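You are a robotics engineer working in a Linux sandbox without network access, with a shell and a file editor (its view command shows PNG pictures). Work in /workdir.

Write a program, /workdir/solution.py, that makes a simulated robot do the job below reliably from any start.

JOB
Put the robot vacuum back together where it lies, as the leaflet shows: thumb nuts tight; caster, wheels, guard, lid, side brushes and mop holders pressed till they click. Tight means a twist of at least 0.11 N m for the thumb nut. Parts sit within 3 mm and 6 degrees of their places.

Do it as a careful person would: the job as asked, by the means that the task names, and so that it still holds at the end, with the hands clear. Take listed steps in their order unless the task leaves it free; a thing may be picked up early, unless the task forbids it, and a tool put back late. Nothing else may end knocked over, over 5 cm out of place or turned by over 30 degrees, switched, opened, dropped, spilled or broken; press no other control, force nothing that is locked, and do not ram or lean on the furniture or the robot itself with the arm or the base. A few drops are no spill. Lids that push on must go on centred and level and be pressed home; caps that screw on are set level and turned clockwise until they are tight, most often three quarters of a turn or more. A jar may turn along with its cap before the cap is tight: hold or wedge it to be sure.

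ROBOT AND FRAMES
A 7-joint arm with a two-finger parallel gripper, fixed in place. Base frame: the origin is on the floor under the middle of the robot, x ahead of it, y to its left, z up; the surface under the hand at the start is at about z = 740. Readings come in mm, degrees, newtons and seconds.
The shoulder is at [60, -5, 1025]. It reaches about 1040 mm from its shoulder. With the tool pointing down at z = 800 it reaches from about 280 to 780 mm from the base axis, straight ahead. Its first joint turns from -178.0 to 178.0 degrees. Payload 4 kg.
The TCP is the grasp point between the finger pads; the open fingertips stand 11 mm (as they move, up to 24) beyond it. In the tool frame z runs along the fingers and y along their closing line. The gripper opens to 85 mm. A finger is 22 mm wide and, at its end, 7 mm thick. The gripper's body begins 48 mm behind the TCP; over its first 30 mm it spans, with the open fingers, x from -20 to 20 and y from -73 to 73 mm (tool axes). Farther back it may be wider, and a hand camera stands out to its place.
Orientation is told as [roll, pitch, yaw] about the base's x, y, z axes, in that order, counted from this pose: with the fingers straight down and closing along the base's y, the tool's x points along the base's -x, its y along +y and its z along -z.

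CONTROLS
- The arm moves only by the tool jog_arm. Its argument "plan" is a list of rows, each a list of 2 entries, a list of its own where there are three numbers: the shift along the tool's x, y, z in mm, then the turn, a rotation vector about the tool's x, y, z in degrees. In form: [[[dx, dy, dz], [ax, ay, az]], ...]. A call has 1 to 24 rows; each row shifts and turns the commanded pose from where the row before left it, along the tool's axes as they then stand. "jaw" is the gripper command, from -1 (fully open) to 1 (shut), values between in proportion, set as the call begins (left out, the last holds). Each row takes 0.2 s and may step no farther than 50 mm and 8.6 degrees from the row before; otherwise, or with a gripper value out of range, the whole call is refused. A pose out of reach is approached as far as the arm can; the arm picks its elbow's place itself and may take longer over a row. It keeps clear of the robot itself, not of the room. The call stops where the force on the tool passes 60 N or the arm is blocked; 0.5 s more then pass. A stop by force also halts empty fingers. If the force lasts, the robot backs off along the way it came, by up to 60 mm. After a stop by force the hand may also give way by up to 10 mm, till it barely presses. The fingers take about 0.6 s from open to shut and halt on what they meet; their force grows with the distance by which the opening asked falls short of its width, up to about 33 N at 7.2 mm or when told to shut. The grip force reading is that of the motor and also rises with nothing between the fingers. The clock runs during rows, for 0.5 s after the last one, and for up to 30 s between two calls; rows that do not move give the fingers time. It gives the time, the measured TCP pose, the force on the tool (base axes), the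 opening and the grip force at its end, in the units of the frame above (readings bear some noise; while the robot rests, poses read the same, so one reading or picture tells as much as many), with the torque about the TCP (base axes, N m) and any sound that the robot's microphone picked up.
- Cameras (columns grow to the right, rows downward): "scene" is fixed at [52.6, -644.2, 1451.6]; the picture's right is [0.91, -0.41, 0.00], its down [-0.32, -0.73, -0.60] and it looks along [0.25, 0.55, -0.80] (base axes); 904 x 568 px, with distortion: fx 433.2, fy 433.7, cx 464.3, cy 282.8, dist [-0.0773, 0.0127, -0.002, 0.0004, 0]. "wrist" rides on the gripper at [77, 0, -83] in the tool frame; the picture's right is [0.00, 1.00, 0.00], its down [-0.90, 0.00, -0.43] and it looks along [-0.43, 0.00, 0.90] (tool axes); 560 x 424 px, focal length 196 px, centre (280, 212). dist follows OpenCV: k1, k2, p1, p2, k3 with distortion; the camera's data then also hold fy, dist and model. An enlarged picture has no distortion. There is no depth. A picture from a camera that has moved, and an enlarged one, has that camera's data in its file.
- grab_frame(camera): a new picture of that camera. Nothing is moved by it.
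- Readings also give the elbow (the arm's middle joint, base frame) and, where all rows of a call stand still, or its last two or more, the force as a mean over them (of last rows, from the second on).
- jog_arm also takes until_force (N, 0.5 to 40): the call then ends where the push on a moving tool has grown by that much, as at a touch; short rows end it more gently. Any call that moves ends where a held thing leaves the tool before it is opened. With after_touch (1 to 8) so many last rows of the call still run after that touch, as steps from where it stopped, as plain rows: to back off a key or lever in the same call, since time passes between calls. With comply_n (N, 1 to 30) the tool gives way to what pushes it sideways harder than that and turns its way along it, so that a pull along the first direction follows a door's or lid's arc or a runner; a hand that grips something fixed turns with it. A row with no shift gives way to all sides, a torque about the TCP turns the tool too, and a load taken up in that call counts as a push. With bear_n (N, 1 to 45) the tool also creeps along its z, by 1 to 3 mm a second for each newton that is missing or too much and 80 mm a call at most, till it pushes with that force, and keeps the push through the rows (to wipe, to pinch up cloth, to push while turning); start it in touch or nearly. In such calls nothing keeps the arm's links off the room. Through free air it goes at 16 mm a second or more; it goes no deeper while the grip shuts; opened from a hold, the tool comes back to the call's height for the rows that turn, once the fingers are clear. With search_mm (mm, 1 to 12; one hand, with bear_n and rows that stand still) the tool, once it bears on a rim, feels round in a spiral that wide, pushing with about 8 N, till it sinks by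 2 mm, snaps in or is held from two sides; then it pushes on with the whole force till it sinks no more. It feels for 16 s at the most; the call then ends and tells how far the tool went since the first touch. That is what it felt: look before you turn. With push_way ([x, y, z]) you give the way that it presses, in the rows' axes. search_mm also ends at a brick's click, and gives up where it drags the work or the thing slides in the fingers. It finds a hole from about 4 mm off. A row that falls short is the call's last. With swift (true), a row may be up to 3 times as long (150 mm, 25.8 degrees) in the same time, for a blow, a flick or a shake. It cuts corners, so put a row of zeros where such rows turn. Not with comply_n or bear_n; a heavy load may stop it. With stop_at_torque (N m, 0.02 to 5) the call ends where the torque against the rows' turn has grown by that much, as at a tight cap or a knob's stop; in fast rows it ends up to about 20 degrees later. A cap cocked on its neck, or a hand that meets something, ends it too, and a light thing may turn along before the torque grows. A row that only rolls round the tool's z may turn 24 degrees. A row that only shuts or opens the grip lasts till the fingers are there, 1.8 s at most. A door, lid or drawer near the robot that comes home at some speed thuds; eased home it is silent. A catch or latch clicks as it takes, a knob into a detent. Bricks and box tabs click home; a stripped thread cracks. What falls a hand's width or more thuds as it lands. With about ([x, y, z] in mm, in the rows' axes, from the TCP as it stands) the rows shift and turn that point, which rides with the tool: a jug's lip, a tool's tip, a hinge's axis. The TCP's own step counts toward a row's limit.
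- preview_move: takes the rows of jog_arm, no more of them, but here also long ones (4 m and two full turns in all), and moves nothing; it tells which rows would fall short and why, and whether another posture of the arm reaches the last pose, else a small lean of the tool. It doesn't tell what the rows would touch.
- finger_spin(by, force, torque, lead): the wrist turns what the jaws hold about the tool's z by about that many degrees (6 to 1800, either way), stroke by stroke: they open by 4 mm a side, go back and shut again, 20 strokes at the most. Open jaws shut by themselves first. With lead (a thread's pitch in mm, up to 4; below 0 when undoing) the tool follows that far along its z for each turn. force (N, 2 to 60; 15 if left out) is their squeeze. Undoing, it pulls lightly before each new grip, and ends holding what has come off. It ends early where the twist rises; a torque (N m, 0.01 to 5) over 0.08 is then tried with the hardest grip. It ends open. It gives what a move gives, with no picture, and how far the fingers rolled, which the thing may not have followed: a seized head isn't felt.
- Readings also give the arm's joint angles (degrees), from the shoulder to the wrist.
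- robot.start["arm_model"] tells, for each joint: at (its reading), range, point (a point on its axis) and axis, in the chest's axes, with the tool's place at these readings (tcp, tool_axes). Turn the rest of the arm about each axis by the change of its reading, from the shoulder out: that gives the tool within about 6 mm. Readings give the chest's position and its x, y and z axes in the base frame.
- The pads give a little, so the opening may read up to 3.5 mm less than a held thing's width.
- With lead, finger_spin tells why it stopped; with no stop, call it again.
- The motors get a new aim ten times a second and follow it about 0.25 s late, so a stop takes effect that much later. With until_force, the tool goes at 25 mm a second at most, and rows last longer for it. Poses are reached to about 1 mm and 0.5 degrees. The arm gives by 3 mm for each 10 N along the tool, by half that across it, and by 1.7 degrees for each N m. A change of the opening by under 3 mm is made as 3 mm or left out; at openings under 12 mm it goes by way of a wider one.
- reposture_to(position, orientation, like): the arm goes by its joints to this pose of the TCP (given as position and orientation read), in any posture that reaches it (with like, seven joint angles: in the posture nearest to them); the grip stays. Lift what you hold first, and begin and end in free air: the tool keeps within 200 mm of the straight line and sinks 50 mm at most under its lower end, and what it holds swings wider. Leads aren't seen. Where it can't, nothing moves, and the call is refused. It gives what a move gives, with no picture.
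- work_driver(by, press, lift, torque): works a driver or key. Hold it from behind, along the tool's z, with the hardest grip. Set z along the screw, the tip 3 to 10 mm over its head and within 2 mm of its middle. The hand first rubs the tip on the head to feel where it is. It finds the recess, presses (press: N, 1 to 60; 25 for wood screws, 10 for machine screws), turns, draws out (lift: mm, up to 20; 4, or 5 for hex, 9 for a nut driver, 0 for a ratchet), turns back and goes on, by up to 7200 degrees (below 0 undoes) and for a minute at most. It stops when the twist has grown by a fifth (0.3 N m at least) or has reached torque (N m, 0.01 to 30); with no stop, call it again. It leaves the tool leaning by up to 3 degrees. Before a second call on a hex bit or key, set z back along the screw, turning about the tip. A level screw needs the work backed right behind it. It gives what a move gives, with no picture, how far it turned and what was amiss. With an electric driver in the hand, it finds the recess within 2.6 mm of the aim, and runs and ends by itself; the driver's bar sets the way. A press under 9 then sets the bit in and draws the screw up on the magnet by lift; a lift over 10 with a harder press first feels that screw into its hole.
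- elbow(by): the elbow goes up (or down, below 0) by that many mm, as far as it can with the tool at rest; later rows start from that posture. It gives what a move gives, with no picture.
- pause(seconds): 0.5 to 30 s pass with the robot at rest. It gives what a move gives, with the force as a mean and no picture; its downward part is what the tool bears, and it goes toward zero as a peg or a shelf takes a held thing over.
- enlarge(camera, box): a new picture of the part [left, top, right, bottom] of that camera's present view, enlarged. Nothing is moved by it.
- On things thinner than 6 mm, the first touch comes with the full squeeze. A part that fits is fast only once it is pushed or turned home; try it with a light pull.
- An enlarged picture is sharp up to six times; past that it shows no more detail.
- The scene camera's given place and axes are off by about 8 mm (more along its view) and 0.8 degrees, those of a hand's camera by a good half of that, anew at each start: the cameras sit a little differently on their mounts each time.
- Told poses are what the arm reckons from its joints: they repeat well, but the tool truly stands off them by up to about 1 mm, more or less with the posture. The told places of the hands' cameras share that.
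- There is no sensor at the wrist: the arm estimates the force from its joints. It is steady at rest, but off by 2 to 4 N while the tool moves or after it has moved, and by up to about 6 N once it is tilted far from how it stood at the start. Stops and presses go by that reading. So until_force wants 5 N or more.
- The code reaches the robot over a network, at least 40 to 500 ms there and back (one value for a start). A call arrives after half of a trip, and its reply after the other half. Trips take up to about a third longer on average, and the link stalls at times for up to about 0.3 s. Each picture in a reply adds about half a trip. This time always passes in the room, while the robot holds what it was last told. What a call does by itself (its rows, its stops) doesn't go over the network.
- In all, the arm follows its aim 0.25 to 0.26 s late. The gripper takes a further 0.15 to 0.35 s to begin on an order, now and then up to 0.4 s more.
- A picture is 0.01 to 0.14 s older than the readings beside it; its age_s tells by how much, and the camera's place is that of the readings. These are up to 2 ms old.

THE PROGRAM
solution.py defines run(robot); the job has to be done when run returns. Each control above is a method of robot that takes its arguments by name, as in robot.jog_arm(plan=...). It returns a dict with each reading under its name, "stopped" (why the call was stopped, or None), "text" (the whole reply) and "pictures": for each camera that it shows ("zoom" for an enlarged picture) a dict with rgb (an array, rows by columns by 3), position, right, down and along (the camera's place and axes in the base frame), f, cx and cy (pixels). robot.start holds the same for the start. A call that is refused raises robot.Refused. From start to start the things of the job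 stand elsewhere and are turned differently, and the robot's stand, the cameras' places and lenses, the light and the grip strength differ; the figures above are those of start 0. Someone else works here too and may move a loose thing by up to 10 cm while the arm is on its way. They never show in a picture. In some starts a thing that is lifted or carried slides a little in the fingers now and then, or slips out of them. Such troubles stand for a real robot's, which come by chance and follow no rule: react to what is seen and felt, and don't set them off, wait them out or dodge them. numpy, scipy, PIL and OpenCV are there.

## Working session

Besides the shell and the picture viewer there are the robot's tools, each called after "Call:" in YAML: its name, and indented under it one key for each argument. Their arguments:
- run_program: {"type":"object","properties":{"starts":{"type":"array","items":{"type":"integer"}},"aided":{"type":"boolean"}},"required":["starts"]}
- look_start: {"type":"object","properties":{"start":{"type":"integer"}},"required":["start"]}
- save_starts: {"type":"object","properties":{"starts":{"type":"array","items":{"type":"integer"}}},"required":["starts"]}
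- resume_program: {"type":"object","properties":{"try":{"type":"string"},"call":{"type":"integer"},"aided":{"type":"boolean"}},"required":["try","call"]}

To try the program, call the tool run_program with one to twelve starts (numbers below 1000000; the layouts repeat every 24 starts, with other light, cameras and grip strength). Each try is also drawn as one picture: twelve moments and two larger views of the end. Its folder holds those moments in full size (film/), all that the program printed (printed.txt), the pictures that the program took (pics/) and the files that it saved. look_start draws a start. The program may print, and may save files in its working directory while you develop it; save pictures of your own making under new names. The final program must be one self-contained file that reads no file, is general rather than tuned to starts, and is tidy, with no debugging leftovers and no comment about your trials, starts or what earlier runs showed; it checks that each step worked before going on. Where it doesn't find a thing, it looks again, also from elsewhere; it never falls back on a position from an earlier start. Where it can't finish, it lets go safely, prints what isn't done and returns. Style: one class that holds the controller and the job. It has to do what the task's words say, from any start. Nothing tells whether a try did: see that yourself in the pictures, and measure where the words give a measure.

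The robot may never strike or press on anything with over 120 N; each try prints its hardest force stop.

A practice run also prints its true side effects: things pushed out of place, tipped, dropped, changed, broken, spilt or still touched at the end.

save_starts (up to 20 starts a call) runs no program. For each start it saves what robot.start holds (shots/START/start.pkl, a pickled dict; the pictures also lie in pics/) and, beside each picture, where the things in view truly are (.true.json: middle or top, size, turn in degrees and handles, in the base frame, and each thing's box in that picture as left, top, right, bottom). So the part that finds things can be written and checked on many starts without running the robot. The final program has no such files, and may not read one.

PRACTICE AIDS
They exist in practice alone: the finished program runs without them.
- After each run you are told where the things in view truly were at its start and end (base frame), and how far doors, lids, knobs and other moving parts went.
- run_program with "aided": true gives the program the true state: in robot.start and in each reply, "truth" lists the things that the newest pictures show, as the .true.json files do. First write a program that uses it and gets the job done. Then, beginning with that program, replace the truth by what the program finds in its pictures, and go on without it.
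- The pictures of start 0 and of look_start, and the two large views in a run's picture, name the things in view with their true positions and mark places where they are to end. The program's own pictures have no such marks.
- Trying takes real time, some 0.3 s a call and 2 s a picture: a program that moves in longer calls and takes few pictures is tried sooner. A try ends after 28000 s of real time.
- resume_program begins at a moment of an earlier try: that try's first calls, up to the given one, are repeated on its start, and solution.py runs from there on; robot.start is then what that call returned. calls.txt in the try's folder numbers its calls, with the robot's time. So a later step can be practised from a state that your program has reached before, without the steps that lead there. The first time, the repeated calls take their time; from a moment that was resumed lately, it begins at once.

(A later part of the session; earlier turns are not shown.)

```bash
cd /workdir/dev; cat p4_plan.py; cat runner.py; cat tracer.py; cat replay.py; cat sum.sh step.sh lg.sh
```

```text
from p3_sight import *  #DEV


# ---------------------------------------------------------------- grasps

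PAD_INSET = 6.0
SLACK = 12.0


def grasps_of(sort):
    """The tool poses, in a part's frame, that take it by one of its grips.

    tilt is the fingers' lean about their closing line. skew is a twist that the part loses as they close.
    """
    found = []
    for hold in sort.grips:
        for yaw in range(0, 360, 15) if hold.yaw is None else (hold.yaw, hold.yaw + 180):
            for tilt in range(-135, 136, 15):
                axes = pointing(yaw - 90, tilt)
                sine, cosine = np.sin(np.radians(tilt)), np.cos(np.radians(tilt))
                corner = -np.sign(sine) * min(5.0, 10 * abs(sine), 10 * abs(cosine))
                drop = PAD_INSET * cosine + (11 - abs(corner)) * abs(sine)
                point = np.r_[hold.point[:2], max(hold.point[2], hold.floor + drop)]
                local = pose(point - axes @ (corner, 0, fingertip(hold.width) - PAD_INSET), axes)
                found += [Record(local=local, width=hold.width, tilt=tilt, skew=skew,
                                 opening=min(OPEN, hold.width + SLACK + 1.1 * abs(skew)),
                                 seats=hold.seats and skew == 0 and abs(tilt) <= (0 if sort.fastening == THREAD else 15),
                                 cost=0.02 * hold.width + abs(skew) + 3 * (not hold.seats))
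                          for skew in ((0,) if hold.yaw is None or hold.width > 62 else (0, 12, -12, 24, -24))]
    return found


def taking(grasp, frame):
    """The tool pose at which a grasp closes on a part."""
    tool = frame @ grasp.local
    pad = apply(tool, (0, 0, fingertip(grasp.width) - PAD_INSET))
    return flat(*pad, grasp.skew) @ pose(-pad) @ tool


def backed(tool, distance):
    return shifted(tool, -distance * tool[:3, 2])


def lean_of(tool):
    return np.degrees(np.arccos(np.clip(-tool[2, 2], -1, 1)))


def faces_down(tool):
    """Whether the fingers point more or less down, with their closing line level."""
    return tool[2, 2] < -0.24 and abs(tool[2, 1]) < 0.2


def strain(arm, tool):
    """How awkward it is to work at a tool pose; infinite where it or the pose over it is out of reach."""
    joints = posture(arm, tool)
    if joints is None or posture(arm, shifted(tool, 45 * UP)) is None:
        return np.inf
    return 0.3 * lean_of(tool) + 0.02 * abs(joints[6]) + 0.03 * abs(joints[4]) + 6 * max(-tool[2, 0], 0)


def hand_gap(things, floor, tools, opening):
    """The least distance between the hand, at any of these poses, and the things or the level floor."""
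    balls = hand_balls(opening)
    points, radii = np.vstack([apply(tool, balls[:, :3]) for tool in tools]), np.tile(balls[:, 3], len(tools))
    near_tips = radii < 10
    return min((clearance(things, points) - radii).min(), (points[:, 2] - radii - floor + 6 * near_tips).min())


def seat_poses(sort, vacuum, place):
    """All poses in which a part sits at this place of the vacuum."""
    step = sort.period or 15
    return [vacuum @ flat(*place, sort.level, sort.yaw + yaw) for yaw in range(0, 360, step)]
import sys,time,pickle,json,os,collections,traceback
from p5_job import *
import tracer
class Proxy:
    def __init__(s,r,n=0): s._r=r; s.n=n; s.start=r.start; s.Refused=r.Refused
    def __getattr__(s,k):
        f=getattr(s._r,k)
        def g(**kw):
            out=f(**kw); s.n+=1; return out
        return g
BY={k.name:k for k in KINDS}
def save(a,tag):
    d={k:v for k,v in a.__dict__.items() if k not in('robot','grasps')}
    pickle.dump((a.robot.n,d),open(f'ck_{tag}.pkl','wb')); tracer.log('#### checkpoint',tag,'call',a.robot.n)
def load(robot,path):
    n,d=pickle.load(open(path,'rb')); a=Assembler.__new__(Assembler); a.__dict__.update(d); a.robot=Proxy(robot,n)
    a.grasps={k.name:grasps_of(k) for k in KINDS}
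    for p in a.loose+a.seated:
        p.kind=BY[p.kind.name]
        if hasattr(p,'seat'): p.seat[2,3]=p.kind.level
    return a
STEPS=[(k,p) for k in KINDS for p in k.seats]
def go(*a,**k):
    try: go2(*a,**k)
    except Exception: print(traceback.format_exc()[-700:])
def go2(robot,ck=None,first=0,last=20):
    if ck: a=load(robot,ck)
    else:
        a=Assembler(Proxy(robot)); a.calibrate(); a.map_room(); a.survey()
        c=collections.Counter(p.kind.name for p in a.loose)
        tracer.log('## wrong counts',{k.name:c[k.name] for k in KINDS if c[k.name]!=len(k.seats)})
    for i in range(first,last):
        save(a,i); k,p=STEPS[i]
        try: a.fit_part(k,p)
        except RuntimeError as e:
            print(i,k.name,e); tracer.log('## FAILED',e)
            if a.held: break
            a.back_off()
    save(a,last)
    if not a.held: trace('view',a,a.look_at(a.vacuum[:3,3],330,380))
import numpy as np, pickle, cv2
from p4_plan import *
from PIL import Image
np.set_printoptions(suppress=True,precision=2,linewidth=200)
LOG=open('log.txt','a'); N=[0]; CALLS=[0]
def fmt(a):
    if isinstance(a,(float,np.floating)): return '%.2f'%a
    if isinstance(a,np.ndarray): return '['+' '.join('%.2f'%x for x in a.ravel())+']'
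    return str(a)
def log(*a): print(*map(fmt,a),file=LOG,flush=True)
def overlay(view,things,others=()):
    im=np.ascontiguousarray(view.rgb).copy()
    for m,f in things:
        if not len(m.edges): continue
        p,_,rim=visible_edges(view,m,f,[*view.hand,*[t for t in things if t[1] is not f]])
        for q,r in zip(project(view,p)-.5,rim): cv2.circle(im,(int(round(q[0]*16)),int(round(q[1]*16))),10,(255,0,255) if r else (0,255,0),-1,cv2.LINE_AA,4)
    return im
def trace(what,*a):
    if what=='note': log('##',*a)
    elif what=='reply':
        s=a[0]; r=s.state
        log('   t%.0f'%r['time'],np.array(r['position']),'lean %.0f'%lean_of(s.tool),'F',np.array(r['ft_force']),'w',r['grip_width'],r['finger_force'],'j3 %.0f j7 %.0f'%(r['joint angles'][2],r['joint angles'][6]),
            'err %.1f'%norm(difference(s.tool,s.aim)),(r['stopped'] or '').replace('the force on the tool changed by as much as was asked','TOUCH').split(';')[0][:120],{k:v for k,v in r.items() if not k.startswith('stopped in') and k not in ('stopped','text','time','position','orientation','ft_force','moment','grip_width','finger_force','joint angles','elbow','chest position','chest axes','pictures','truth','mean force',"joints allow a turn about the tool's z of")} or '')
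    elif what=='view':
        s,view=a[:2]; N[0]+=1; things=s.things()
        if s.held: things.append((s.held.kind.model,view.tool@s.held.local))
        im=overlay(view,things); Image.fromarray(im).save('v%03d.jpg'%N[0],quality=90); log('   view',N[0])
        pickle.dump(dict(told=view.told,f=view.f,centre=view.centre,opening=s.opening,vacuum=s.vacuum,held=s.held and (s.held.kind.name,s.held.local),loose=[(p.kind.name,p.frame) for p in s.loose],seated=[(p.kind.name,p.seat) for p in s.seated]),open('v%03d.pkl'%N[0],'wb'))
import sys,os,time; sys.path.insert(0,'/workdir/dev'); os.makedirs('/tmp/rp',exist_ok=True); os.chdir('/tmp/rp')
from vis import *
from runner import *
import p3_sight,p5_job
class Dummy: start={}; Refused=KeyError
def world(run,ck='0'):
    a=load(Dummy(),f'/workdir/runs/{run}/ck_{ck}.pkl')
    a.fixtures=[(LEAFLET if len(m.edges) else WALL,f) for m,f in a.fixtures]
    return a
def view_of(a,p,opening=85):
    v=make_view(p,a.lens,a.balance); v.tool=v.told@inverse(a.mount); v.hand=[(hand_shape(opening),v.tool)]; return v
def tiles(run,a):
    return [pic(f) for f in sorted(glob.glob(f'/workdir/runs/{run}/pics/*_zoom.png')) if int(os.path.basename(f)[:3])<=a.robot.n+1][13:]
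_IDX={}
def shot(run,n,a):
    """view n of a run, with the state that went with it"""
    d=pickle.load(open(f'/workdir/runs/{run}/v%03d.pkl'%n,'rb'))
    if run not in _IDX:
        fs=sorted(glob.glob(f'/workdir/runs/{run}/pics/*_zoom.json')); js=[json.load(open(f)) for f in fs]; js=[j.get('camera_data',j) for j in js]
        _IDX[run]=fs,np.array([[*j['position'],j['f'],j['cx'],j['cy']] for j in js])
    fs,K=_IDX[run]; k=np.abs(K-np.r_[d['told'][:3,3],d['f'],d['centre']]).sum(1).argmin()
    v=view_of(a,pic(fs[k][:-4]+'png'),d['opening'])
    a.vacuum=d['vacuum']; a.loose=[Record(kind=BY[n],frame=f,trust=1.5) for n,f in d['loose']]; a.seated=[Record(kind=BY[n],seat=f) for n,f in d['seated']]
    a.held=d['held'] and Record(kind=BY[d['held'][0]],local=d['held'][1])
    return v
#!/bin/bash
# troubles of runs
for r in "$@"; do echo "=== $r $(tail -1 $r/calls.txt | cut -c1-20)"; awk '/checkpoint/{step=$3} /TROUBLE|FAILED|BAD|wrong counts/{sub(/^## /,""); printf "[%s] %s; ",step,$0} /heard/&&!/snap/{match($0,/heard[^,}]*/); printf "[%s] %s; ",step,substr($0,RSTART,RLENGTH)}' $r/log.txt; echo; done
#!/bin/bash
# notes of one step: step.sh RUN N [all]
if [ -z "$3" ]; then awk "/checkpoint $2 /{p=1;print;next} /checkpoint/{p=0} p" $1/log.txt | grep '##\|   view' | grep -v 'vacuum \[' | sed 's/^## //; s/^   view /v/' | tr '\n' '|' | cut -c1-${W:-3000}; echo
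else awk "/checkpoint $2 /{p=1;print;next} /checkpoint/{p=0} p" $1/log.txt | cut -c1-${W:-170}; fi
#!/bin/bash
# compact log: notes only
grep -h '##\|stopped\|sound\|reach' $1/log.txt | cut -c1-${2:-200}
```

```bash
cd /workdir/dev; head -c 29000 p5_job.py
```

```text
from p4_plan import *  #DEV
from tracer import trace  #DEV


# ---------------------------------------------------------------- the job

SQUEEZE = 9.0
TWIST = 0.17


class Assembler:
    """Drives the arm, keeps track of what lies where, and does the leaflet's steps one by one."""

    def __init__(self, robot):
        self.robot, self.state = robot, robot.start
        self.arm = arm_sizes(robot.start)
        self.aim = self.tool
        self.lens, self.balance = np.eye(4), 1 / DECK_TINT
        self.camera = make_view(robot.start["pictures"]["wrist"], self.lens, self.balance)
        self.mount = inverse(self.tool) @ self.camera.told
        self.table = 740.0
        self.vacuum = self.outline = self.held = None
        self.fixtures, self.loose, self.seated = [], [], []
        self.clicked = False
        self.grasps = {sort.name: grasps_of(sort) for sort in KINDS}

    # ------------------------------------------------------------ state

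    @property
    def tool(self):
        told = Rotation.from_euler("xyz", self.state["orientation"], degrees=True).as_matrix()
        return pose(self.state["position"], told @ np.diag([-1.0, 1.0, -1.0]))

    @property
    def opening(self):
        return float(np.clip(self.state["grip_width"], 0, OPEN))

    def fitted(self):
        return [(part.kind.model, self.vacuum @ part.seat) for part in self.seated]

    def forget(self, part):
        self.loose = [other for other in self.loose if other is not part]

    def things(self, but=None):
        """All that is known to stand in the room, as (shape, pose)."""
        if self.vacuum is None:
            return []
        return [(VACUUM, self.vacuum), *self.fixtures, *self.fitted(),
                *[(part.kind.model, part.frame) for part in self.loose if part is not but]]

    # ------------------------------------------------------------ moving

    def take_in(self, reply):
        """Notes a reply's readings and sounds, and whether the held part is still in the fingers."""
        self.state = reply
        trace("reply", self)  #DEV
        self.clicked |= any(word in str(reply.get("heard")) for word in ("snap", "click"))
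        if reply["stopped"]:
            self.aim = self.tool
        if self.held and (self.opening < self.held.width - 5 or reply["finger_force"] < 0.25 * self.held.force):
            self.held = None
            raise RuntimeError("it slipped out of the fingers")

    def send(self, poses, opening=None, **options):
        """Runs through the tool poses; returns whether nothing stopped the arm."""
        if opening is not None:
            options["jaw"] = float(np.clip(1 - 2 * opening / OPEN, -1, 1))
        poses = [step for start, goal in zip([self.aim, *poses], poses) for step in straight(start, goal)]
        for first in range(0, len(poses), 24):
            rows = []
            for goal in poses[first:first + 24]:
                step, self.aim = inverse(self.aim) @ goal, goal
                rows.append([step[:3, 3].round(4).tolist(), rotvec(step[:3, :3]).round(4).tolist()])
            self.take_in(self.robot.jog_arm(plan=rows, **options))
            if self.state["stopped"]:
                return False
        return True

    def glide(self, poses, opening=None):
        """Runs through poses in free air, and brings the reckoned aim closer to the measured pose."""
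        if not self.send(poses, opening) or norm(difference(self.tool, self.aim)) > 6:
            self.aim = self.tool
            raise RuntimeError("the arm was stopped on its way")
        self.aim = nudged(self.aim, 0.6 * difference(self.tool, self.aim))

    def settle(self, goal, opening=None):
        """Goes to a near pose in free air, and once more if it ends far from it."""
        self.glide([goal, goal], opening)
        if norm(difference(goal, self.tool)) > 0.9:
            self.glide([goal, goal])

    def touch(self, goal, force, stride=1.5):
        """Creeps toward the goal; returns whether something was met on the way."""
        return not self.send(straight(self.aim, goal, stride), until_force=force)

    def set_fingers(self, opening):
        self.send([self.aim] * 4, opening)

    def gap_along(self, tools):
        """The least distance of the hand and what it holds from anything known."""
        things = self.things()
        gap = hand_gap(things, self.table, tools, self.opening)
        if self.held:
            points = np.vstack([apply(tool @ self.held.local, self.held.kind.model.hull) for tool in tools])
            gap = min(gap, clearance(things, points).min(), points[:, 2].min() - self.table)
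        return gap

    def raised(self, tool, height, radius):
        """The pose lifted to that height over the table and drawn in to that radius, or as the reach demands."""
        numbers = around_shoulder(self.arm, tool)
        numbers[1] = min(numbers[1], radius)
        numbers[2] = max(numbers[2], self.table + height - self.arm.shoulder[2])
        for inward in (0, 15, -15, 30, -30, 60, -60, 100, -100, -150):
            trial = from_shoulder(self.arm, numbers - inward * np.eye(6)[1])
            if posture(self.arm, trial, 12) is not None:
                return trial
        return from_shoulder(self.arm, numbers)

    def travel(self, goal, opening=None):
        """Goes to a pose in free air, on the lowest way round the shoulder that clears everything."""
        best = None
        for height, radius in ((130, 1e3), (170, 1e3), (170, 600), (230, 1e3), (230, 500), (340, 500)):
            first, last = self.raised(self.aim, height, radius), self.raised(goal, height, radius)
            middle = swing(self.arm, first, last)
            merit = min(self.gap_along([first, *middle]), 18) - 9 * any(posture(self.arm, tool) is None for tool in middle)
            if best is None or merit > best[0]:
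                best = merit, [first, *middle]
            if merit >= 18:
                break
        path = best[1]
        while path:
            piece, path = (path, []) if len(path) < 16 else (path[:12], path[12:])
            self.glide(piece, opening)
            if abs(self.state["joint angles"][2]) > 22 and posture(self.arm, self.aim) is not None:
                self.unwind(self.aim)
        self.glide([goal, goal])

    def unwind(self, goal):
        """Goes to a pose in free air by the joints, into the posture with the elbow up."""
        angles = Rotation.from_matrix(goal[:3, :3] @ np.diag([-1.0, 1.0, -1.0])).as_euler("xyz", degrees=True)
        reply = self.robot.reposture_to(position=goal[:3, 3].tolist(), orientation=angles.tolist(),
                                        like=posture(self.arm, goal).tolist())
        self.aim = goal
        self.take_in(reply)

    # ------------------------------------------------------------ looking

    def picture(self, point=None, size=None):
        """A wrist picture that shows about size mm round point, or all that the camera sees."""
        half = np.array(self.camera.rgb.shape[1::-1]) / 2
        centre, zoom = half, 1.0
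        if point is not None:
            local = apply(inverse(self.tool @ self.mount @ self.lens), point)
            zoom = np.clip(2 * half[1] * local[2] / (self.camera.f * size), 1, 6)
            centre = np.clip(half + self.camera.f * local[:2] / local[2], half / zoom, 2 * half - half / zoom)
        edges = np.r_[centre - half / zoom, centre + half / zoom].round().astype(int).tolist()
        view = make_view(self.robot.enlarge(camera="wrist", box=edges)["pictures"]["zoom"], self.lens, self.balance)
        view.tool = view.told @ inverse(self.mount)
        view.hand = [(hand_shape(self.opening), view.tool)]
        return view

    def viewpoint(self, point, distance, twist=0.0):
        """A free pose in which the camera sees point from about that far, as steeply as the reach allows."""
        bearing = heading(point - self.arm.shoulder)
        choices = [(slant, farther) for slant in range(-40, 65, 5) for farther in (0, 60, 120, 240, 400)]
        for slant, farther in sorted(choices, key=lambda choice: abs(choice[0]) + choice[1] / 4):
            lean = turn(turn(UP, bearing)[:, 1], -slant)
            axes = lean @ pointing(bearing + twist, 10.5)
            tool = pose(point + (distance + farther) * lean[:, 2] - axes @ self.mount[:3, 3], axes)
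            if (posture(self.arm, tool, 14) is not None and tool[2, 3] > self.table + 120
                    and around_shoulder(self.arm, tool)[1] > 260 and abs(wrap(heading(tool[:3, 3]) - bearing)) < 90
                    and hand_gap(self.things(), self.table, [tool], OPEN) > 25):
                return tool
        raise RuntimeError("there is no place to look from")

    def look_at(self, point, distance, size, twist=0.0):
        self.travel(self.viewpoint(point, distance, twist), OPEN)
        return self.picture(point, size)

    def lookout(self, bearing, lean):
        """A pose high over everything that stands on the table."""
        return from_shoulder(self.arm, np.r_[bearing, 450 + 5 * lean, 100 + lean, 0, -lean, 0])

    def find_vacuum(self):
        for bearing in (0, -45, 45, -90, 90):
            self.unwind(self.lookout(bearing, 5))
            view = self.picture()
            seeds = [self.arm.shoulder + turn(UP, bearing) @ (430, side, 0) for side in (-300, 0, 300)]
            frames = [flat(*seed[:2], self.table + DECK_HEIGHT, yaw) for seed in seeds for yaw in range(0, 360, 15)]
            frame, _, share = best_overlap(sketch(view, frames[24][:3, 3], 5), VACUUM, frames, 180, 15)
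            if share > 0.45:
                view = self.look_at(frame[:3, 3], 380, 400)
                frame, _, share = best_overlap(sketch(view, frame[:3, 3], 3), VACUUM, [frame], 80, 10)
                trace("note", "vacuum", share)  #DEV
                if share > 0.5:
                    return frame, view
        raise RuntimeError("the vacuum is not to be seen")

    def calibrate(self):
        """Finds the vacuum, and learns from it the camera's tint and its true place on the hand."""
        frame, view = self.find_vacuum()
        plain = [(x, y, 0) for x in (-55, 55) for y in (-100, -75, 75, 100)]
        tint = np.median(sample(view, view.smooth, apply(frame, plain)), axis=0)
        self.balance = tint.mean() / tint * DECK_TINT
        views = [view] + [self.look_at(frame[:3, 3], 260, 340, twist) for twist in (60, 120, 0, -60, -120)]
        self.lens, self.vacuum = calibrate(views, frame, None)
        self.table = self.vacuum[2, 3] - DECK_HEIGHT
        trace("note", "lens", difference(self.lens, np.eye(4)), self.vacuum[:3, 3])  #DEV
        spot = apply(self.vacuum, (-60, 62, 0))
        tool = pose(spot + fingertip(0) * UP, pointing(heading(spot - self.arm.shoulder)))
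        self.travel(shifted(tool, 16 * UP), 0)
        if not self.touch(shifted(tool, -16 * UP), 8):
            raise RuntimeError("the deck is not where it is seen")
        self.lens, self.vacuum = calibrate(views, frame, self.tool[2, 3] - fingertip(0))
        self.table = self.vacuum[2, 3] - DECK_HEIGHT
        trace("note", "lens", difference(self.lens, np.eye(4)), self.vacuum[:3, 3])  #DEV

    def map_room(self):
        """Finds the table's edges, the leaflet and the wall behind it."""
        bearing = heading(self.vacuum[:3, 3] - self.arm.shoulder)
        views = []
        for side, lean in ((-55, 0), (-45, 32), (0, 32), (0, 0), (45, 32), (55, 0)):
            self.travel(self.lookout(bearing + side, lean))
            views.append(self.picture())
        self.outline = table_outline(views, np.r_[self.vacuum[:2, 3], self.table])
        frames = [flat(*self.vacuum[:2, 3], self.table, bearing + side) @ flat(260, 0, 0, yaw - side)
                  for side in (-40, 0, 40) for yaw in range(-48, 49, 12)]
        coarse = sketch(views[2], frames[13][:3, 3], 9, self.things())
        frame = best_overlap(coarse, LEAFLET, frames, 170, 12)[0]
        frame, _, share = best_overlap(coarse, LEAFLET, [frame], 80, 12)
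        frame, support = fit(views[1:5], LEAFLET, frame, (20, 20, 0.1, 0.01, 0.01, 5), self.things(), (25, 15, 8, 4, 2))
        trace("note", "leaflet", frame[:3, 3], heading(frame[:3, 0]), share, support, self.outline.ravel())  #DEV
        if share > 0.3:
            self.fixtures.append((LEAFLET, frame))
        sides = [(start + end) / 2 for start, end in zip(self.outline, np.roll(self.outline, 1, 0))]
        outward = unit(np.array(sides) - self.outline.mean(0))
        back = (outward @ frame[:2, 0]).argmax()
        self.fixtures.append((WALL, flat(*sides[back], self.table, heading(outward[back]))))

    def notice(self, view):
        """Brings the list of loose parts up to date with a picture of the table."""
        centre = on_plane(view, np.array(view.rgb.shape[1::-1]) / 2, self.table)[0]
        for part in list(self.loose):
            model = part.kind.model
            if in_picture(view, project(view, apply(part.frame, model.hull))).mean() > 0.9:
                others = self.things(part)
                frame, area, share = overlap(sketch(view, part.frame[:3, 3], 2, others), model, part.frame, 8)
                frame, support = fit_lying(view, part.kind, frame, others)
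                if share + support > 1.25:
                    part.frame, part.trust = frame, share + support
                elif share + support < 1.0 and not hidden(view, model, part.frame, others):
                    trace("note", "forget", part.kind.name, share, support)  #DEV
                    self.forget(part)
        coarse = sketch(view, centre, 2, self.things())
        within = inside(self.outline, on_plane(coarse, coarse.pixels, self.table))
        coarse.classes.flat[within < np.where(np.isin(coarse.classes.ravel(), (DARK, LIGHT)), 4, -40)] = MIXED
        for colour in (SKY, BLUE, GREEN, RED, PURPLE, TEAL, DARK, YELLOW, LIGHT):
            for middle in patches(coarse, colour):
                point = on_plane(coarse, middle, self.table + 10)[0]
                if clearance(self.things(), point[None])[0] > 5:
                    part = recognise(view, coarse, colour, point - 10 * UP, self.things())
                    if part:
                        self.loose.append(part)
                        blank_out(coarse, [(part.kind.model, part.frame)])
        trace("view", self, view)  #DEV

    def survey(self, twist=0.0, wanted=None):
        """Looks over the table piece by piece, until a part of the wanted kind is seen."""
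        corner, sides = self.outline[0], sorted(self.outline[[1, 3]] - self.outline[0], key=norm)
        counts = [int(np.ceil(norm(side) / 280)) for side in sides]
        for row in range(counts[1]):
            for column in range(counts[0])[::-1 if row % 2 else 1]:
                point = corner + sides[0] * (column + 0.5) / counts[0] + sides[1] * (row + 0.5) / counts[1]
                if norm(point - self.arm.shoulder[:2]) < 1120:
                    self.notice(self.look_at(np.r_[point, self.table], 420, 470, twist))
                    if any(part.kind is wanted for part in self.loose):
                        return

    # ------------------------------------------------------------ planning

    def fits(self, tool, grasp, things, margin):
        """Whether the opened hand has room at a tool pose and on its way there."""
        return hand_gap(things, self.table, [tool, backed(tool, 22), backed(tool, 50)], grasp.opening) > margin

    def free_spots(self, part):
        """Bare places on the table within easy reach, the roomiest first."""
        steps = np.arange(-700.0, 701, 20)
        points = np.array([(x, y, self.table + 8) for x in steps for y in steps]) + self.arm.shoulder * (1, 1, 0)
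        radius = np.linalg.norm(points[:, :2] - self.arm.shoulder[:2], axis=1)
        chosen = (radius > 330) & (radius < 640) & (inside(self.outline, points) > 110)
        chosen &= np.linalg.norm(points[:, :2] - self.vacuum[:2, 3], axis=1) < 560
        points, radius = points[chosen], radius[chosen]
        room = clearance(self.things(part), points, 120.0)
        merit = room - 0.08 * np.abs(radius - 490) - 0.02 * np.linalg.norm(points - part.frame[:3, 3], axis=1)
        spots = []
        for index in np.argsort(-merit):
            if room[index] > 30 and all(norm(points[index] - spot) > 70 for spot in spots):
                spots.append(points[index])
            if len(spots) == 4:
                break
        return [spot - 8 * UP for spot in spots]

    def next_move(self, part, frame, place, stops, margin):
        """The best grasp of a part lying at frame and where to take it, if it gets home with that many stops."""
        sort, things = part.kind, self.things(part)
        if stops == 0:
            goals = seat_poses(sort, self.vacuum, place) if frame[2, 2] > 0.9 else []
        else:
            lying = frame[:3, :3] if stops > 1 else EYE
            goals = [resting(sort.model, turn(UP, yaw) @ lying, spot)
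                     for spot in self.free_spots(part) for yaw in range(0, 360, 20)]
        picks = [(grasp.cost + strain(self.arm, taking(grasp, frame)), grasp)
                 for grasp in self.grasps[sort.name] if goals and (stops or grasp.seats) and faces_down(frame @ grasp.local)
                 and faces_down(goals[0] @ grasp.local) and (not grasp.skew or goals[0][2, :3] @ frame[2, :3] > 0.9)]
        picks = sorted((pick for pick in picks if pick[0] < np.inf), key=lambda pick: pick[0])
        picks = islice((pick for pick in picks if self.fits(taking(pick[1], frame), pick[1], things, margin)), 10)
        options = [(cost + strain(self.arm, goal @ grasp.local) + (0.05 * index if stops else 0), index, grasp)
                   for cost, grasp in picks for index, goal in enumerate(goals)]
        dead_ends = set()
        for cost, index, grasp in sorted(options, key=lambda option: option[0]):
            goal = goals[index]
            if cost == np.inf or index in dead_ends:
                continue
            if stops == 0:
                if self.fits(shifted(goal, (sort.entry - sort.level) * UP) @ grasp.local, grasp, things, 1.0):
                    return Record(grasp=grasp, goal=goal, final=True)
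            elif self.fits(goal @ grasp.local, grasp, things, margin + 3):
                if (clearance(things, apply(goal, sort.model.hull)).min() > 12
                        and self.next_move(part, goal, place, stops - 1, margin)):
                    return Record(grasp=grasp, goal=goal, final=False)
                dead_ends.add(index)
        return None

    def plan(self, part, place):
        for margin in (4.0, 1.0):
            for stops in range(3):
                move = self.next_move(part, part.frame, place, stops, margin)
                if move:
                    return move
        raise RuntimeError("the hand cannot get at it")

    # ------------------------------------------------------------ handling

    def locate(self, sort):
        """A loose part of this kind, just seen from above; searches the table where none is known."""
        searches = [0, 70, -70]
        for _ in range(12):
            part = max((part for part in self.loose if part.kind is sort), key=lambda part: part.trust, default=None)
            if part is None:
                if not searches:
                    break
                self.survey(searches.pop(0), sort)
                continue
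            middle = apply(part.frame, sort.model.middle)
            self.notice(self.look_at(middle, 280, 340))
            self.forget(part)
            view = self.picture(middle, 2 * sort.model.radius + 70)
            coarse = sketch(view, middle, 1.2, self.things())
            part = recognise(view, coarse, sort.colour, np.r_[middle[:2], self.table], self.things())
            if part:
                self.loose.append(part)
                trace("note", "located", part.kind.name, part.frame[:3, 3], part.frame[2, 2], part.trust)  #DEV
                trace("view", self, view)  #DEV
                if part.kind is sort:
                    return part
        raise RuntimeError("it is not to be seen")

    def approach(self, part, grasp):
        """Brings the open hand close to a part, and returns the tool pose that takes it as seen from there."""
        sort, planned = part.kind, taking(grasp, part.frame)
        self.travel(shifted(backed(planned, 45), 30 * UP), OPEN)
        view = self.picture(apply(part.frame, sort.model.middle), 2 * sort.model.radius + 60)
        part.frame, support = fit_lying(view, sort, part.frame, self.things(part))
        trace("view", self, view)  #DEV
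        tool = taking(grasp, part.frame)
        trace("note", "approach", difference(tool, planned), support)  #DEV
        if support < 0.45 or norm(difference(tool, planned)) > 10:
            raise RuntimeError("it no longer lies where it was seen")
        return tool

    def take(self, part, grasp):
        """Closes the fingers on a part and lifts it."""
        tool = self.approach(part, grasp)
        self.glide([backed(tool, 40), backed(tool, 32), backed(tool, 28), backed(tool, 26)], grasp.opening)
        self.touch(tool, 10, 4)
        short = (tool[:3, 3] - self.tool[:3, 3]) @ tool[:3, 2]
        if short > 3:
            raise RuntimeError("the fingers met something")
        self.set_fingers(max(grasp.width - SQUEEZE, 0))
        force = self.state["finger_force"]
        trace("note", "gripped", part.kind.name, grasp.width, self.opening, force, short)  #DEV
        if force < 0.7 or not (-SQUEEZE - 2 if part.kind.soft else -4.5) < self.opening - grasp.width < 3.5:
            self.set_fingers(grasp.opening)
            raise RuntimeError("the fingers did not close on it")
        self.held = Record(kind=part.kind, local=inverse(grasp.local), width=self.opening, force=force)
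        self.held.local[2, 3] += short
        self.forget(part)
        self.glide([shifted(self.aim, height * UP) for height in (5, 15, 45)])
        self.look_at_hold()

    def look_at_hold(self):
        """Measures how the part sits in the fingers."""
        held, model = self.held, self.held.kind.model
        view = self.picture(apply(self.tool @ held.local, model.middle), 2 * model.radius + 30)
        frame, support = fit_held(view, held.kind, view.tool @ held.local)
        local = inverse(view.tool) @ frame
        trace("note", "hold", difference(local, held.local), support)  #DEV
        held.local = local
        trace("view", self, view)  #DEV

    def look_at_seat(self, seat):
        """Measures the vacuum from this very posture; returns the seat, moved along with a fitted part that holds it."""
        view = self.picture(apply(self.vacuum, np.r_[seat[:2, 3], 0]), 240)
        held = [(self.held.kind.model, view.tool @ self.held.local)]
        frame, support = fit([view], VACUUM, self.vacuum, (1.5, 1.5, 0.5, 0.02, 0.02, 0.5), self.fitted() + held)
        trace("note", "vacuum", difference(frame, self.vacuum), support)  #DEV
        if support < 0.5:
            raise RuntimeError("the vacuum is not where it was")
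        self.vacuum = flat(*frame[:3, 3], heading(frame[:3, 0]))
        trace("view", self, view)  #DEV
        for host in self.seated:
            if host.kind.name == "dust cassette" and norm(host.seat[:2, 3] - seat[:2, 3]) < 3:
                known = self.vacuum @ host.seat
                frame, support = fit([view], host.kind.model, known, (0.4, 0.4, 0.1, 0.05, 0.05, 0.4), held, (1.2, 0.7, 0.5))
                trace("note", "host", difference(frame, known), support)  #DEV
                return nudged(self.vacuum @ seat, difference(frame, known) * (1, 1, 0, 0, 0, 1))
        return self.vacuum @ seat

    def let_go(self):
        """Opens the fingers a little and draws them back."""
        width, self.held = self.held.width, None
        self.set_fingers(min(width + 10, OPEN))
        self.back_off()

    def back_off(self):
        self.send([backed(self.aim, 8), backed(self.aim, 30), shifted(backed(self.aim, 35), 15 * UP)])

    def set_down(self, goal):
        """Stands the held part on the table."""
        sort = self.held.kind
        self.travel(shifted(goal, 45 * UP) @ inverse(self.held.local))
        self.look_at_hold()
        tool = goal @ inverse(self.held.local)
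        self.glide([shifted(tool, 30 * UP), shifted(tool, 15 * UP)])
        self.touch(shifted(tool, -5 * UP), 6)
        trace("note", "set down", self.tool[2, 3] - tool[2, 3])  #DEV
        if self.tool[2, 3] > tool[2, 3] + 5:
            raise RuntimeError("something is in the way on the table")
        self.let_go()
        self.loose.append(Record(kind=sort, frame=goal, trust=3.0))

    def held_level(self):
        return (inverse(self.vacuum) @ self.tool @ self.held.local)[2, 3]

    def insert(self, seat):
        """Lowers the held part into its seat, as far as the fingers can go with it; returns whether it went in."""
        sort, goal = self.held.kind, self.vacuum @ seat

        def tool_at(height):
            return shifted(goal, (height - sort.level) * UP) @ inverse(self.held.local)

        if norm(difference(tool_at(sort.entry), self.aim)) > 30:
            self.travel(tool_at(sort.entry + 30))
        for height in (sort.entry + 7, sort.entry + 3):
            self.look_at_hold()
            goal = self.look_at_seat(seat)
            if lean_of(tool_at(height)) > 28 or posture(self.arm, tool_at(height)) is None:
                raise RuntimeError("it has turned too far in the fingers")
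            self.settle(tool_at(height))
        tips = apply(inverse(self.held.local), [(x, 0, fingertip(self.opening)) for x in (-11, 11)])
        lowest = max(sort.level - 4, min(sort.entry, 0) + 1 - tips[:, 2].min())
        inside_level = max(sort.entry - 4, sort.level + 1.8, lowest + 1)
        self.touch(tool_at(lowest), 8)
        trace("note", "lowered", self.held_level(), inside_level, lowest)  #DEV
        if self.held_level() > inside_level and sort.fastening != THREAD:
            self.send([self.aim] * 3, bear_n=6 if sort.soft else 14, search_mm=3)
            self.aim = self.tool
            trace("note", "searched", self.held_level(), self.state.get("the tool went since the first touch"), (self.state["stopped"] or "")[18:60])  #DEV
            self.touch(shifted(self.aim, min(lowest - self.held_level(), -0.5) * UP), 12)
            trace("note", "lowered", self.held_level())  #DEV
        if self.held_level() < inside_level + (2 if sort.fastening == THREAD else 0):
            return True
        self.send([shifted(self.aim, (sort.entry + 12 - self.held_level()) * UP)])
        self.look_at_hold()
        return False

    def tighten(self):
        """Runs the nut between the fingers down its stud; returns whether it came tight."""
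        held, self.held = self.held, None
        for _ in range(5):
            self.take_in(self.robot.finger_spin(by=1800, force=20, torque=TWIST, lead=1.25))
            self.aim = self.tool
            trace("note", "spun", (inverse(self.vacuum) @ self.tool @ held.local)[2, 3], self.state["fingers rolled"], self.state["stopped"])  #DEV
            if self.state["stopped"]:
                break
        tight = "twist" in (self.state["stopped"] or "")
        self.back_off()
        return tight

    def push_home(self, part, side):
        """Presses on a part with the fingertips; returns how far it then stands over its seat."""
        sort = part.kind
        tool = pose(apply(self.vacuum @ part.seat, (0, 0, sort.top + fingertip(sort.straddle))), pointing(side))
        above = shifted(tool, (sort.entry - sort.level + 14) * UP)
        self.glide([above] * 4, sort.straddle)
        self.touch(shifted(tool, -32 * UP), 36 if sort.fastening == CLICK else 6 if sort.soft else 12, 2.5)
        proud = self.tool[2, 3] - tool[2, 3]
        trace("note", "pushed", proud, self.clicked)  #DEV
        self.send([above])
        return proud

    def seat(self, goal):
        """Puts the held part into its seat and fastens it."""
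        sort = self.held.kind
        part, self.clicked = Record(kind=sort, seat=inverse(self.vacuum) @ goal), False
        if not any(self.insert(part.seat) for _ in range(3)):
            raise RuntimeError("it does not go into its seat")
        side = heading(self.tool[:3, 0])
        if sort.fastening == THREAD:
            fast = self.tighten()
        else:
            self.let_go()
        proud = self.push_home(part, side)
        self.seated.append(part)
        if sort.fastening != THREAD:
            fast = self.clicked or sort.fastening is None
        if not fast or abs(proud) > 1.5:
            trace("note", "BAD SEAT", sort.name, fast, proud)  #DEV
            print("BAD SEAT", sort.name, fast, round(proud, 1))  #DEV

    def put_aside(self):
        """Stands the held part on a free spot of the table, the same way up as it hangs."""
        held = self.held
        axes = (self.tool @ held.local)[:3, :3]
        up = np.round(axes[2] / np.abs(axes[2
```

```bash
cd /workdir/dev; tail -c +28700 p5_job.py; cd ..; cat solution.py; bash dev/sum.sh runs/014_*; ls runs | head -80; ls
```

```text
      print("BAD SEAT", sort.name, fast, round(proud, 1))  #DEV

    def put_aside(self):
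        """Stands the held part on a free spot of the table, the same way up as it hangs."""
        held = self.held
        axes = (self.tool @ held.local)[:3, :3]
        up = np.round(axes[2] / np.abs(axes[2]).max() * 0.51)
        lying = Rotation.align_vectors([UP], [up])[0].as_matrix()
        part, things = Record(kind=held.kind, frame=self.tool @ held.local), self.things()
        goals = [resting(held.kind.model, turn(UP, yaw) @ lying, spot)
                 for spot in self.free_spots(part) for yaw in range(0, 360, 20)]
        for goal in sorted(goals, key=lambda goal: strain(self.arm, goal @ inverse(held.local))):
            if (hand_gap(things, self.table, [goal @ inverse(held.local)], self.opening + 10) > 2
                    and clearance(things, apply(goal, held.kind.model.hull)).min() > 12):
                return self.set_down(goal)
        raise RuntimeError("there is no room to set it down")

    def fit_part(self, sort, place):
        """One step of the leaflet, begun afresh whenever something goes wrong."""
        troubles = []
        for _ in range(14):
            try:
                if self.held:
                    self.put_aside()
                part = self.locate(sort)
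                move = self.plan(part, place)
                trace("note", "move", sort.name, "final", move.final, "tilt", move.grasp.tilt, "skew", move.grasp.skew)  #DEV
                self.take(part, move.grasp)
                if move.final:
                    return self.seat(move.goal)
                self.set_down(move.goal)
            except RuntimeError as trouble:
                trace("note", "TROUBLE", sort.name, trouble)  #DEV
                troubles.append(str(trouble))
                self.back_off()
                if troubles.count(troubles[-1]) > (0 if "to be seen" in troubles[-1] else 3):
                    break
        raise RuntimeError(troubles[-1] if troubles else "it cannot be brought into a grip for its seat")
import sys; sys.path.insert(0,'/workdir/dev')
from runner import *
def run(robot): go(robot,None,0,20)
=== runs/014_start1 911 1894.5 s jog_arm
[] wrong counts {}; [1] TROUBLE ball caster it no longer lies where it was seen; [5] BAD SEAT thumb nut False 6.02; [9] BAD SEAT foam filter True -2.45; [10] BAD SEAT pleated filter True -4.37; [14] TROUBLE drive wheel the hand cannot get at it; [14] TROUBLE drive wheel the hand cannot get at it; [14] TROUBLE drive wheel the hand cannot get at it; [14] TROUBLE drive wheel the hand cannot get at it; [14] FAILED the hand cannot get at it; [15] TROUBLE drive wheel the fingers met something; [15] TROUBLE drive wheel the hand cannot get at it; [15] TROUBLE drive wheel the hand cannot get at it; [15] TROUBLE drive wheel the hand cannot get at it; [15] TROUBLE drive wheel the hand cannot get at it; [15] FAILED the hand cannot get at it; [16] TROUBLE mop holder the arm was stopped on its way; [16] TROUBLE mop holder it does not go into its seat; [16] TROUBLE mop holder it does not go into its seat; [16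] TROUBLE mop holder it does not go into its seat; [16] TROUBLE mop holder it does not go into its seat; [16] FAILED it does not go into its seat; 
=== runs/014_start17 837 1591.2 s enlarge
[] wrong counts {'battery cover': 3}; [1] TROUBLE ball caster the fingers did not close on it; [4] BAD SEAT thumb nut False 2.51; [5] BAD SEAT thumb nut False 0.60; [9] BAD SEAT foam filter True -2.07; [10] BAD SEAT pleated filter True -3.65; 
=== runs/014_start21 629 1135.4 s jog_arm
[] wrong counts {}; [1] TROUBLE ball caster the arm was stopped on its way; [1] TROUBLE ball caster the arm was stopped on its way; [1] TROUBLE ball caster the arm was stopped on its way; [1] TROUBLE ball caster the arm was stopped on its way; [1] FAILED the arm was stopped on its way; [4] TROUBLE thumb nut it does not go into its seat; [4] BAD SEAT thumb nut False 8.96; [5] BAD SEAT thumb nut False 6.29; [6] BAD SEAT brush roller True 6.70; [7] TROUBLE roller guard it does not go into its seat; [7] TROUBLE roller guard it does not go into its seat; [7] TROUBLE roller guard the arm was stopped on its way; [7] TROUBLE roller guard it does not go into its seat; [7] TROUBLE roller guard it does not go into its seat; [7] FAILED it does not go into its seat; 
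=== runs/014_start4 1096 2237.7 s jog_ar
[] wrong counts {}; [1] TROUBLE ball caster the arm was stopped on its way; [1] TROUBLE ball caster the arm was stopped on its way; [1] TROUBLE ball caster the arm was stopped on its way; [1] TROUBLE ball caster the arm was stopped on its way; [1] FAILED the arm was stopped on its way; [4] BAD SEAT thumb nut False -1.83; [6] TROUBLE brush roller the fingers met something; [7] TROUBLE roller guard the arm was stopped on its way; [7] TROUBLE roller guard it is not to be seen; [7] FAILED it is not to be seen; [9] BAD SEAT foam filter True -2.02; [10] BAD SEAT pleated filter True -3.63; [11] TROUBLE cassette lid the arm was stopped on its way; [11] TROUBLE cassette lid it is not to be seen; [11] FAILED it is not to be seen; [12] TROUBLE side brush the arm was stopped on its way; [12] TROUBLE side brush it does not go into its seat; [12] TROUBLE side brush it does not go into its seat; [12] TROUBLE side brush it does not go into its seat; [12] TROUBLE side brush it does not go into its seat; [12] FAILED it does not go into its seat; 
=== runs/014_start6 454 702.6 s jog_arm
[] wrong counts {'foam filter': 2}; [4] TROUBLE thumb nut it does not go into its seat; [4] BAD SEAT thumb nut False -1.89; [5] TROUBLE thumb nut it has turned too far in the fingers; [5] TROUBLE thumb nut it has turned too far in the fingers; [5] TROUBLE thumb nut it has turned too far in the fingers; [5] TROUBLE thumb nut something is in the way on the table; [5] TROUBLE thumb nut something is in the way on the table; [5] TROUBLE thumb nut something is in the way on the table; [5] TROUBLE thumb nut something is in the way on the table; [5] FAILED something is in the way on the table; 
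=== runs/014_start7 717 1298.4 s jog_arm
[] wrong counts {}; [2] TROUBLE battery pack the fingers met something; [2] TROUBLE battery pack the fingers met something; [2] TROUBLE battery pack the fingers met something; [2] TROUBLE battery pack the fingers met something; [2] FAILED the fingers met something; [4] BAD SEAT thumb nut False -1.86; [5] BAD SEAT thumb nut False 5.88; [6] TROUBLE brush roller the arm was stopped on its way; [6] TROUBLE brush roller it is not to be seen; [6] FAILED it is not to be seen; [7] TROUBLE roller guard the vacuum is not where it was; [7] TROUBLE roller guard the vacuum is not where it was; [7] TROUBLE roller guard the vacuum is not where it was; [7] TROUBLE roller guard the vacuum is not where it was; [7] FAILED the vacuum is not where it was; 
002_start0
004_start0
005_start0
006_start0
007_start0
008_start0
009_start1
009_start17
009_start21
009_start4
009_start6
009_start7
010_start0
010_start17
010_start21
010_start4
011_start0
012_start0
013_start0
014_start1
014_start17
014_start21
014_start4
014_start6
014_start7
dev
pics
runs
shots
solution.py
start0
```

```bash
cd /workdir; ls runs/014_start17 | grep -v '^v[0-9]' | head -40; ls runs/014_start17/film; bash dev/step.sh runs/014_start17 4 all | head -90
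```

```text
calls.txt
ck_0.pkl
ck_1.pkl
ck_10.pkl
ck_11.pkl
ck_12.pkl
ck_13.pkl
ck_14.pkl
ck_15.pkl
ck_16.pkl
ck_17.pkl
ck_18.pkl
ck_19.pkl
ck_2.pkl
ck_20.pkl
ck_3.pkl
ck_4.pkl
ck_5.pkl
ck_6.pkl
ck_7.pkl
ck_8.pkl
ck_9.pkl
film
film.png
log.txt
pics
printed.txt
solution.py
00_0s.png
01_37s.png
02_91s.png
03_132s.png
04_212s.png
05_300s.png
06_462s.png
07_790s.png
08_975s.png
09_1141s.png
10_1413s.png
11_1591s.png
#### checkpoint 4 call 272
   t439 [595.80 336.70 929.00] lean 10 F [-1.20 -0.70 -0.90] w 85.20 0.10 j3 8 j7 4 err 1.7  
   t440 [595.60 336.60 930.10] lean 10 F [-1.30 -0.50 -0.40] w 85.20 0.10 j3 8 j7 5 err 0.6  
   view 65
## located thumb nut [648.29 368.46 740.12] 1.00 1.99
   view 66
## move thumb nut final True tilt 0 skew 0
   t443 [648.50 368.00 870.20] lean 0 F [-0.80 -0.10 -0.30] w 85.20 0.00 j3 8 j7 0 err 0.6  
   t444 [648.20 369.00 840.10] lean 0 F [-1.10 -1.30 -1.10] w 85.20 0.10 j3 8 j7 1 err 1.1  
   view 67
## approach [0.12 0.38 -0.00 0.00 0.00 -0.00] 0.80
   t446 [648.70 369.30 792.30] lean 0 F [-0.60 -0.50 0.00] w 34.40 0.00 j3 8 j7 1 err 0.6  
   t448 [648.60 368.40 765.90] lean 0 F [-0.40 -0.40 0.20] w 34.40 0.10 j3 8 j7 1 err 0.6  
   t450 [648.40 368.90 766.30] lean 0 F [-0.30 -0.80 0.10] w 22.80 29.80 j3 8 j7 1 err 0.3  
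## gripped thumb nut 22.50 22.80 29.80 -0.18
   t451 [648.50 368.00 810.50] lean 0 F [-0.90 -1.40 -1.00] w 22.80 29.20 j3 8 j7 1 err 1.0  
## hold [-0.96 0.42 0.40 0.05 -7.43 -0.00] 0.75
   view 68
   t455 [590.40 -24.00 876.10] lean 7 F [-0.30 -0.40 -0.30] w 22.80 29.20 j3 13 j7 13 err 0.4  
   t456 [590.70 -23.50 875.80] lean 7 F [-0.40 -0.30 -0.30] w 22.80 29.90 j3 13 j7 12 err 0.4  
## hold [0.13 0.11 0.01 0.01 0.00 0.00] 0.76
   view 69
## vacuum [0.29 0.00 0.14 -0.00 -0.00 -0.01] 1.00
   view 70
   t458 [591.10 -23.30 853.10] lean 7 F [-1.50 -0.70 0.40] w 22.80 29.50 j3 12 j7 13 err 0.6  
## hold [-0.01 0.04 -0.00 0.00 0.01 0.00] 0.69
   view 71
## vacuum [-0.30 0.11 0.08 -0.00 0.00 -0.03] 0.97
   view 72
   t460 [591.00 -23.20 849.50] lean 7 F [-1.20 -0.60 0.80] w 22.80 29.20 j3 12 j7 13 err 0.8  
   t462 [590.80 -23.90 842.00] lean 8 F [0.40 -1.10 0.50] w 22.80 29.10 j3 12 j7 13 err 9.8 stopped in row 10: TOUCH 
## lowered 9.82 10 0.08
   t525 [590.60 -23.40 843.50] lean 7 F [-1.70 0.40 -0.20] w 34.40 0.10 j3 54 j7 -168 err 150.0  {'fingers rolled': 930.0, 'strokes': 6}
## spun 11.56 930.00 None
   t579 [589.40 -22.80 849.30] lean 8 F [-1.10 -0.50 1.40] w 0.00 28.70 j3 5 j7 -10 err 166.1 the grip shut on nothing {'fingers rolled': 399.0, 'strokes': 4}
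## spun 17.11 399.00 the grip shut on nothing
   t581 [584.50 -22.20 899.30] lean 8 F [-1.00 -0.20 -0.50] w 0.00 28.00 j3 5 j7 -10 err 0.5  
   t583 [592.40 -24.10 869.90] lean 0 F [-0.60 -0.80 -1.60] w 0.00 27.70 j3 1 j7 4 err 0.7  
   t586 [592.60 -23.90 848.40] lean 0 F [-1.90 -0.20 1.20] w 0.00 28.20 j3 1 j7 4 err 34.5 stopped in row 13: TOUCH 
## pushed 2.51 False
   t587 [592.90 -23.90 870.80] lean 0 F [-0.50 -0.20 0.50] w 0.00 27.80 j3 1 j7 4 err 0.4  
## BAD SEAT thumb nut False 2.51
```

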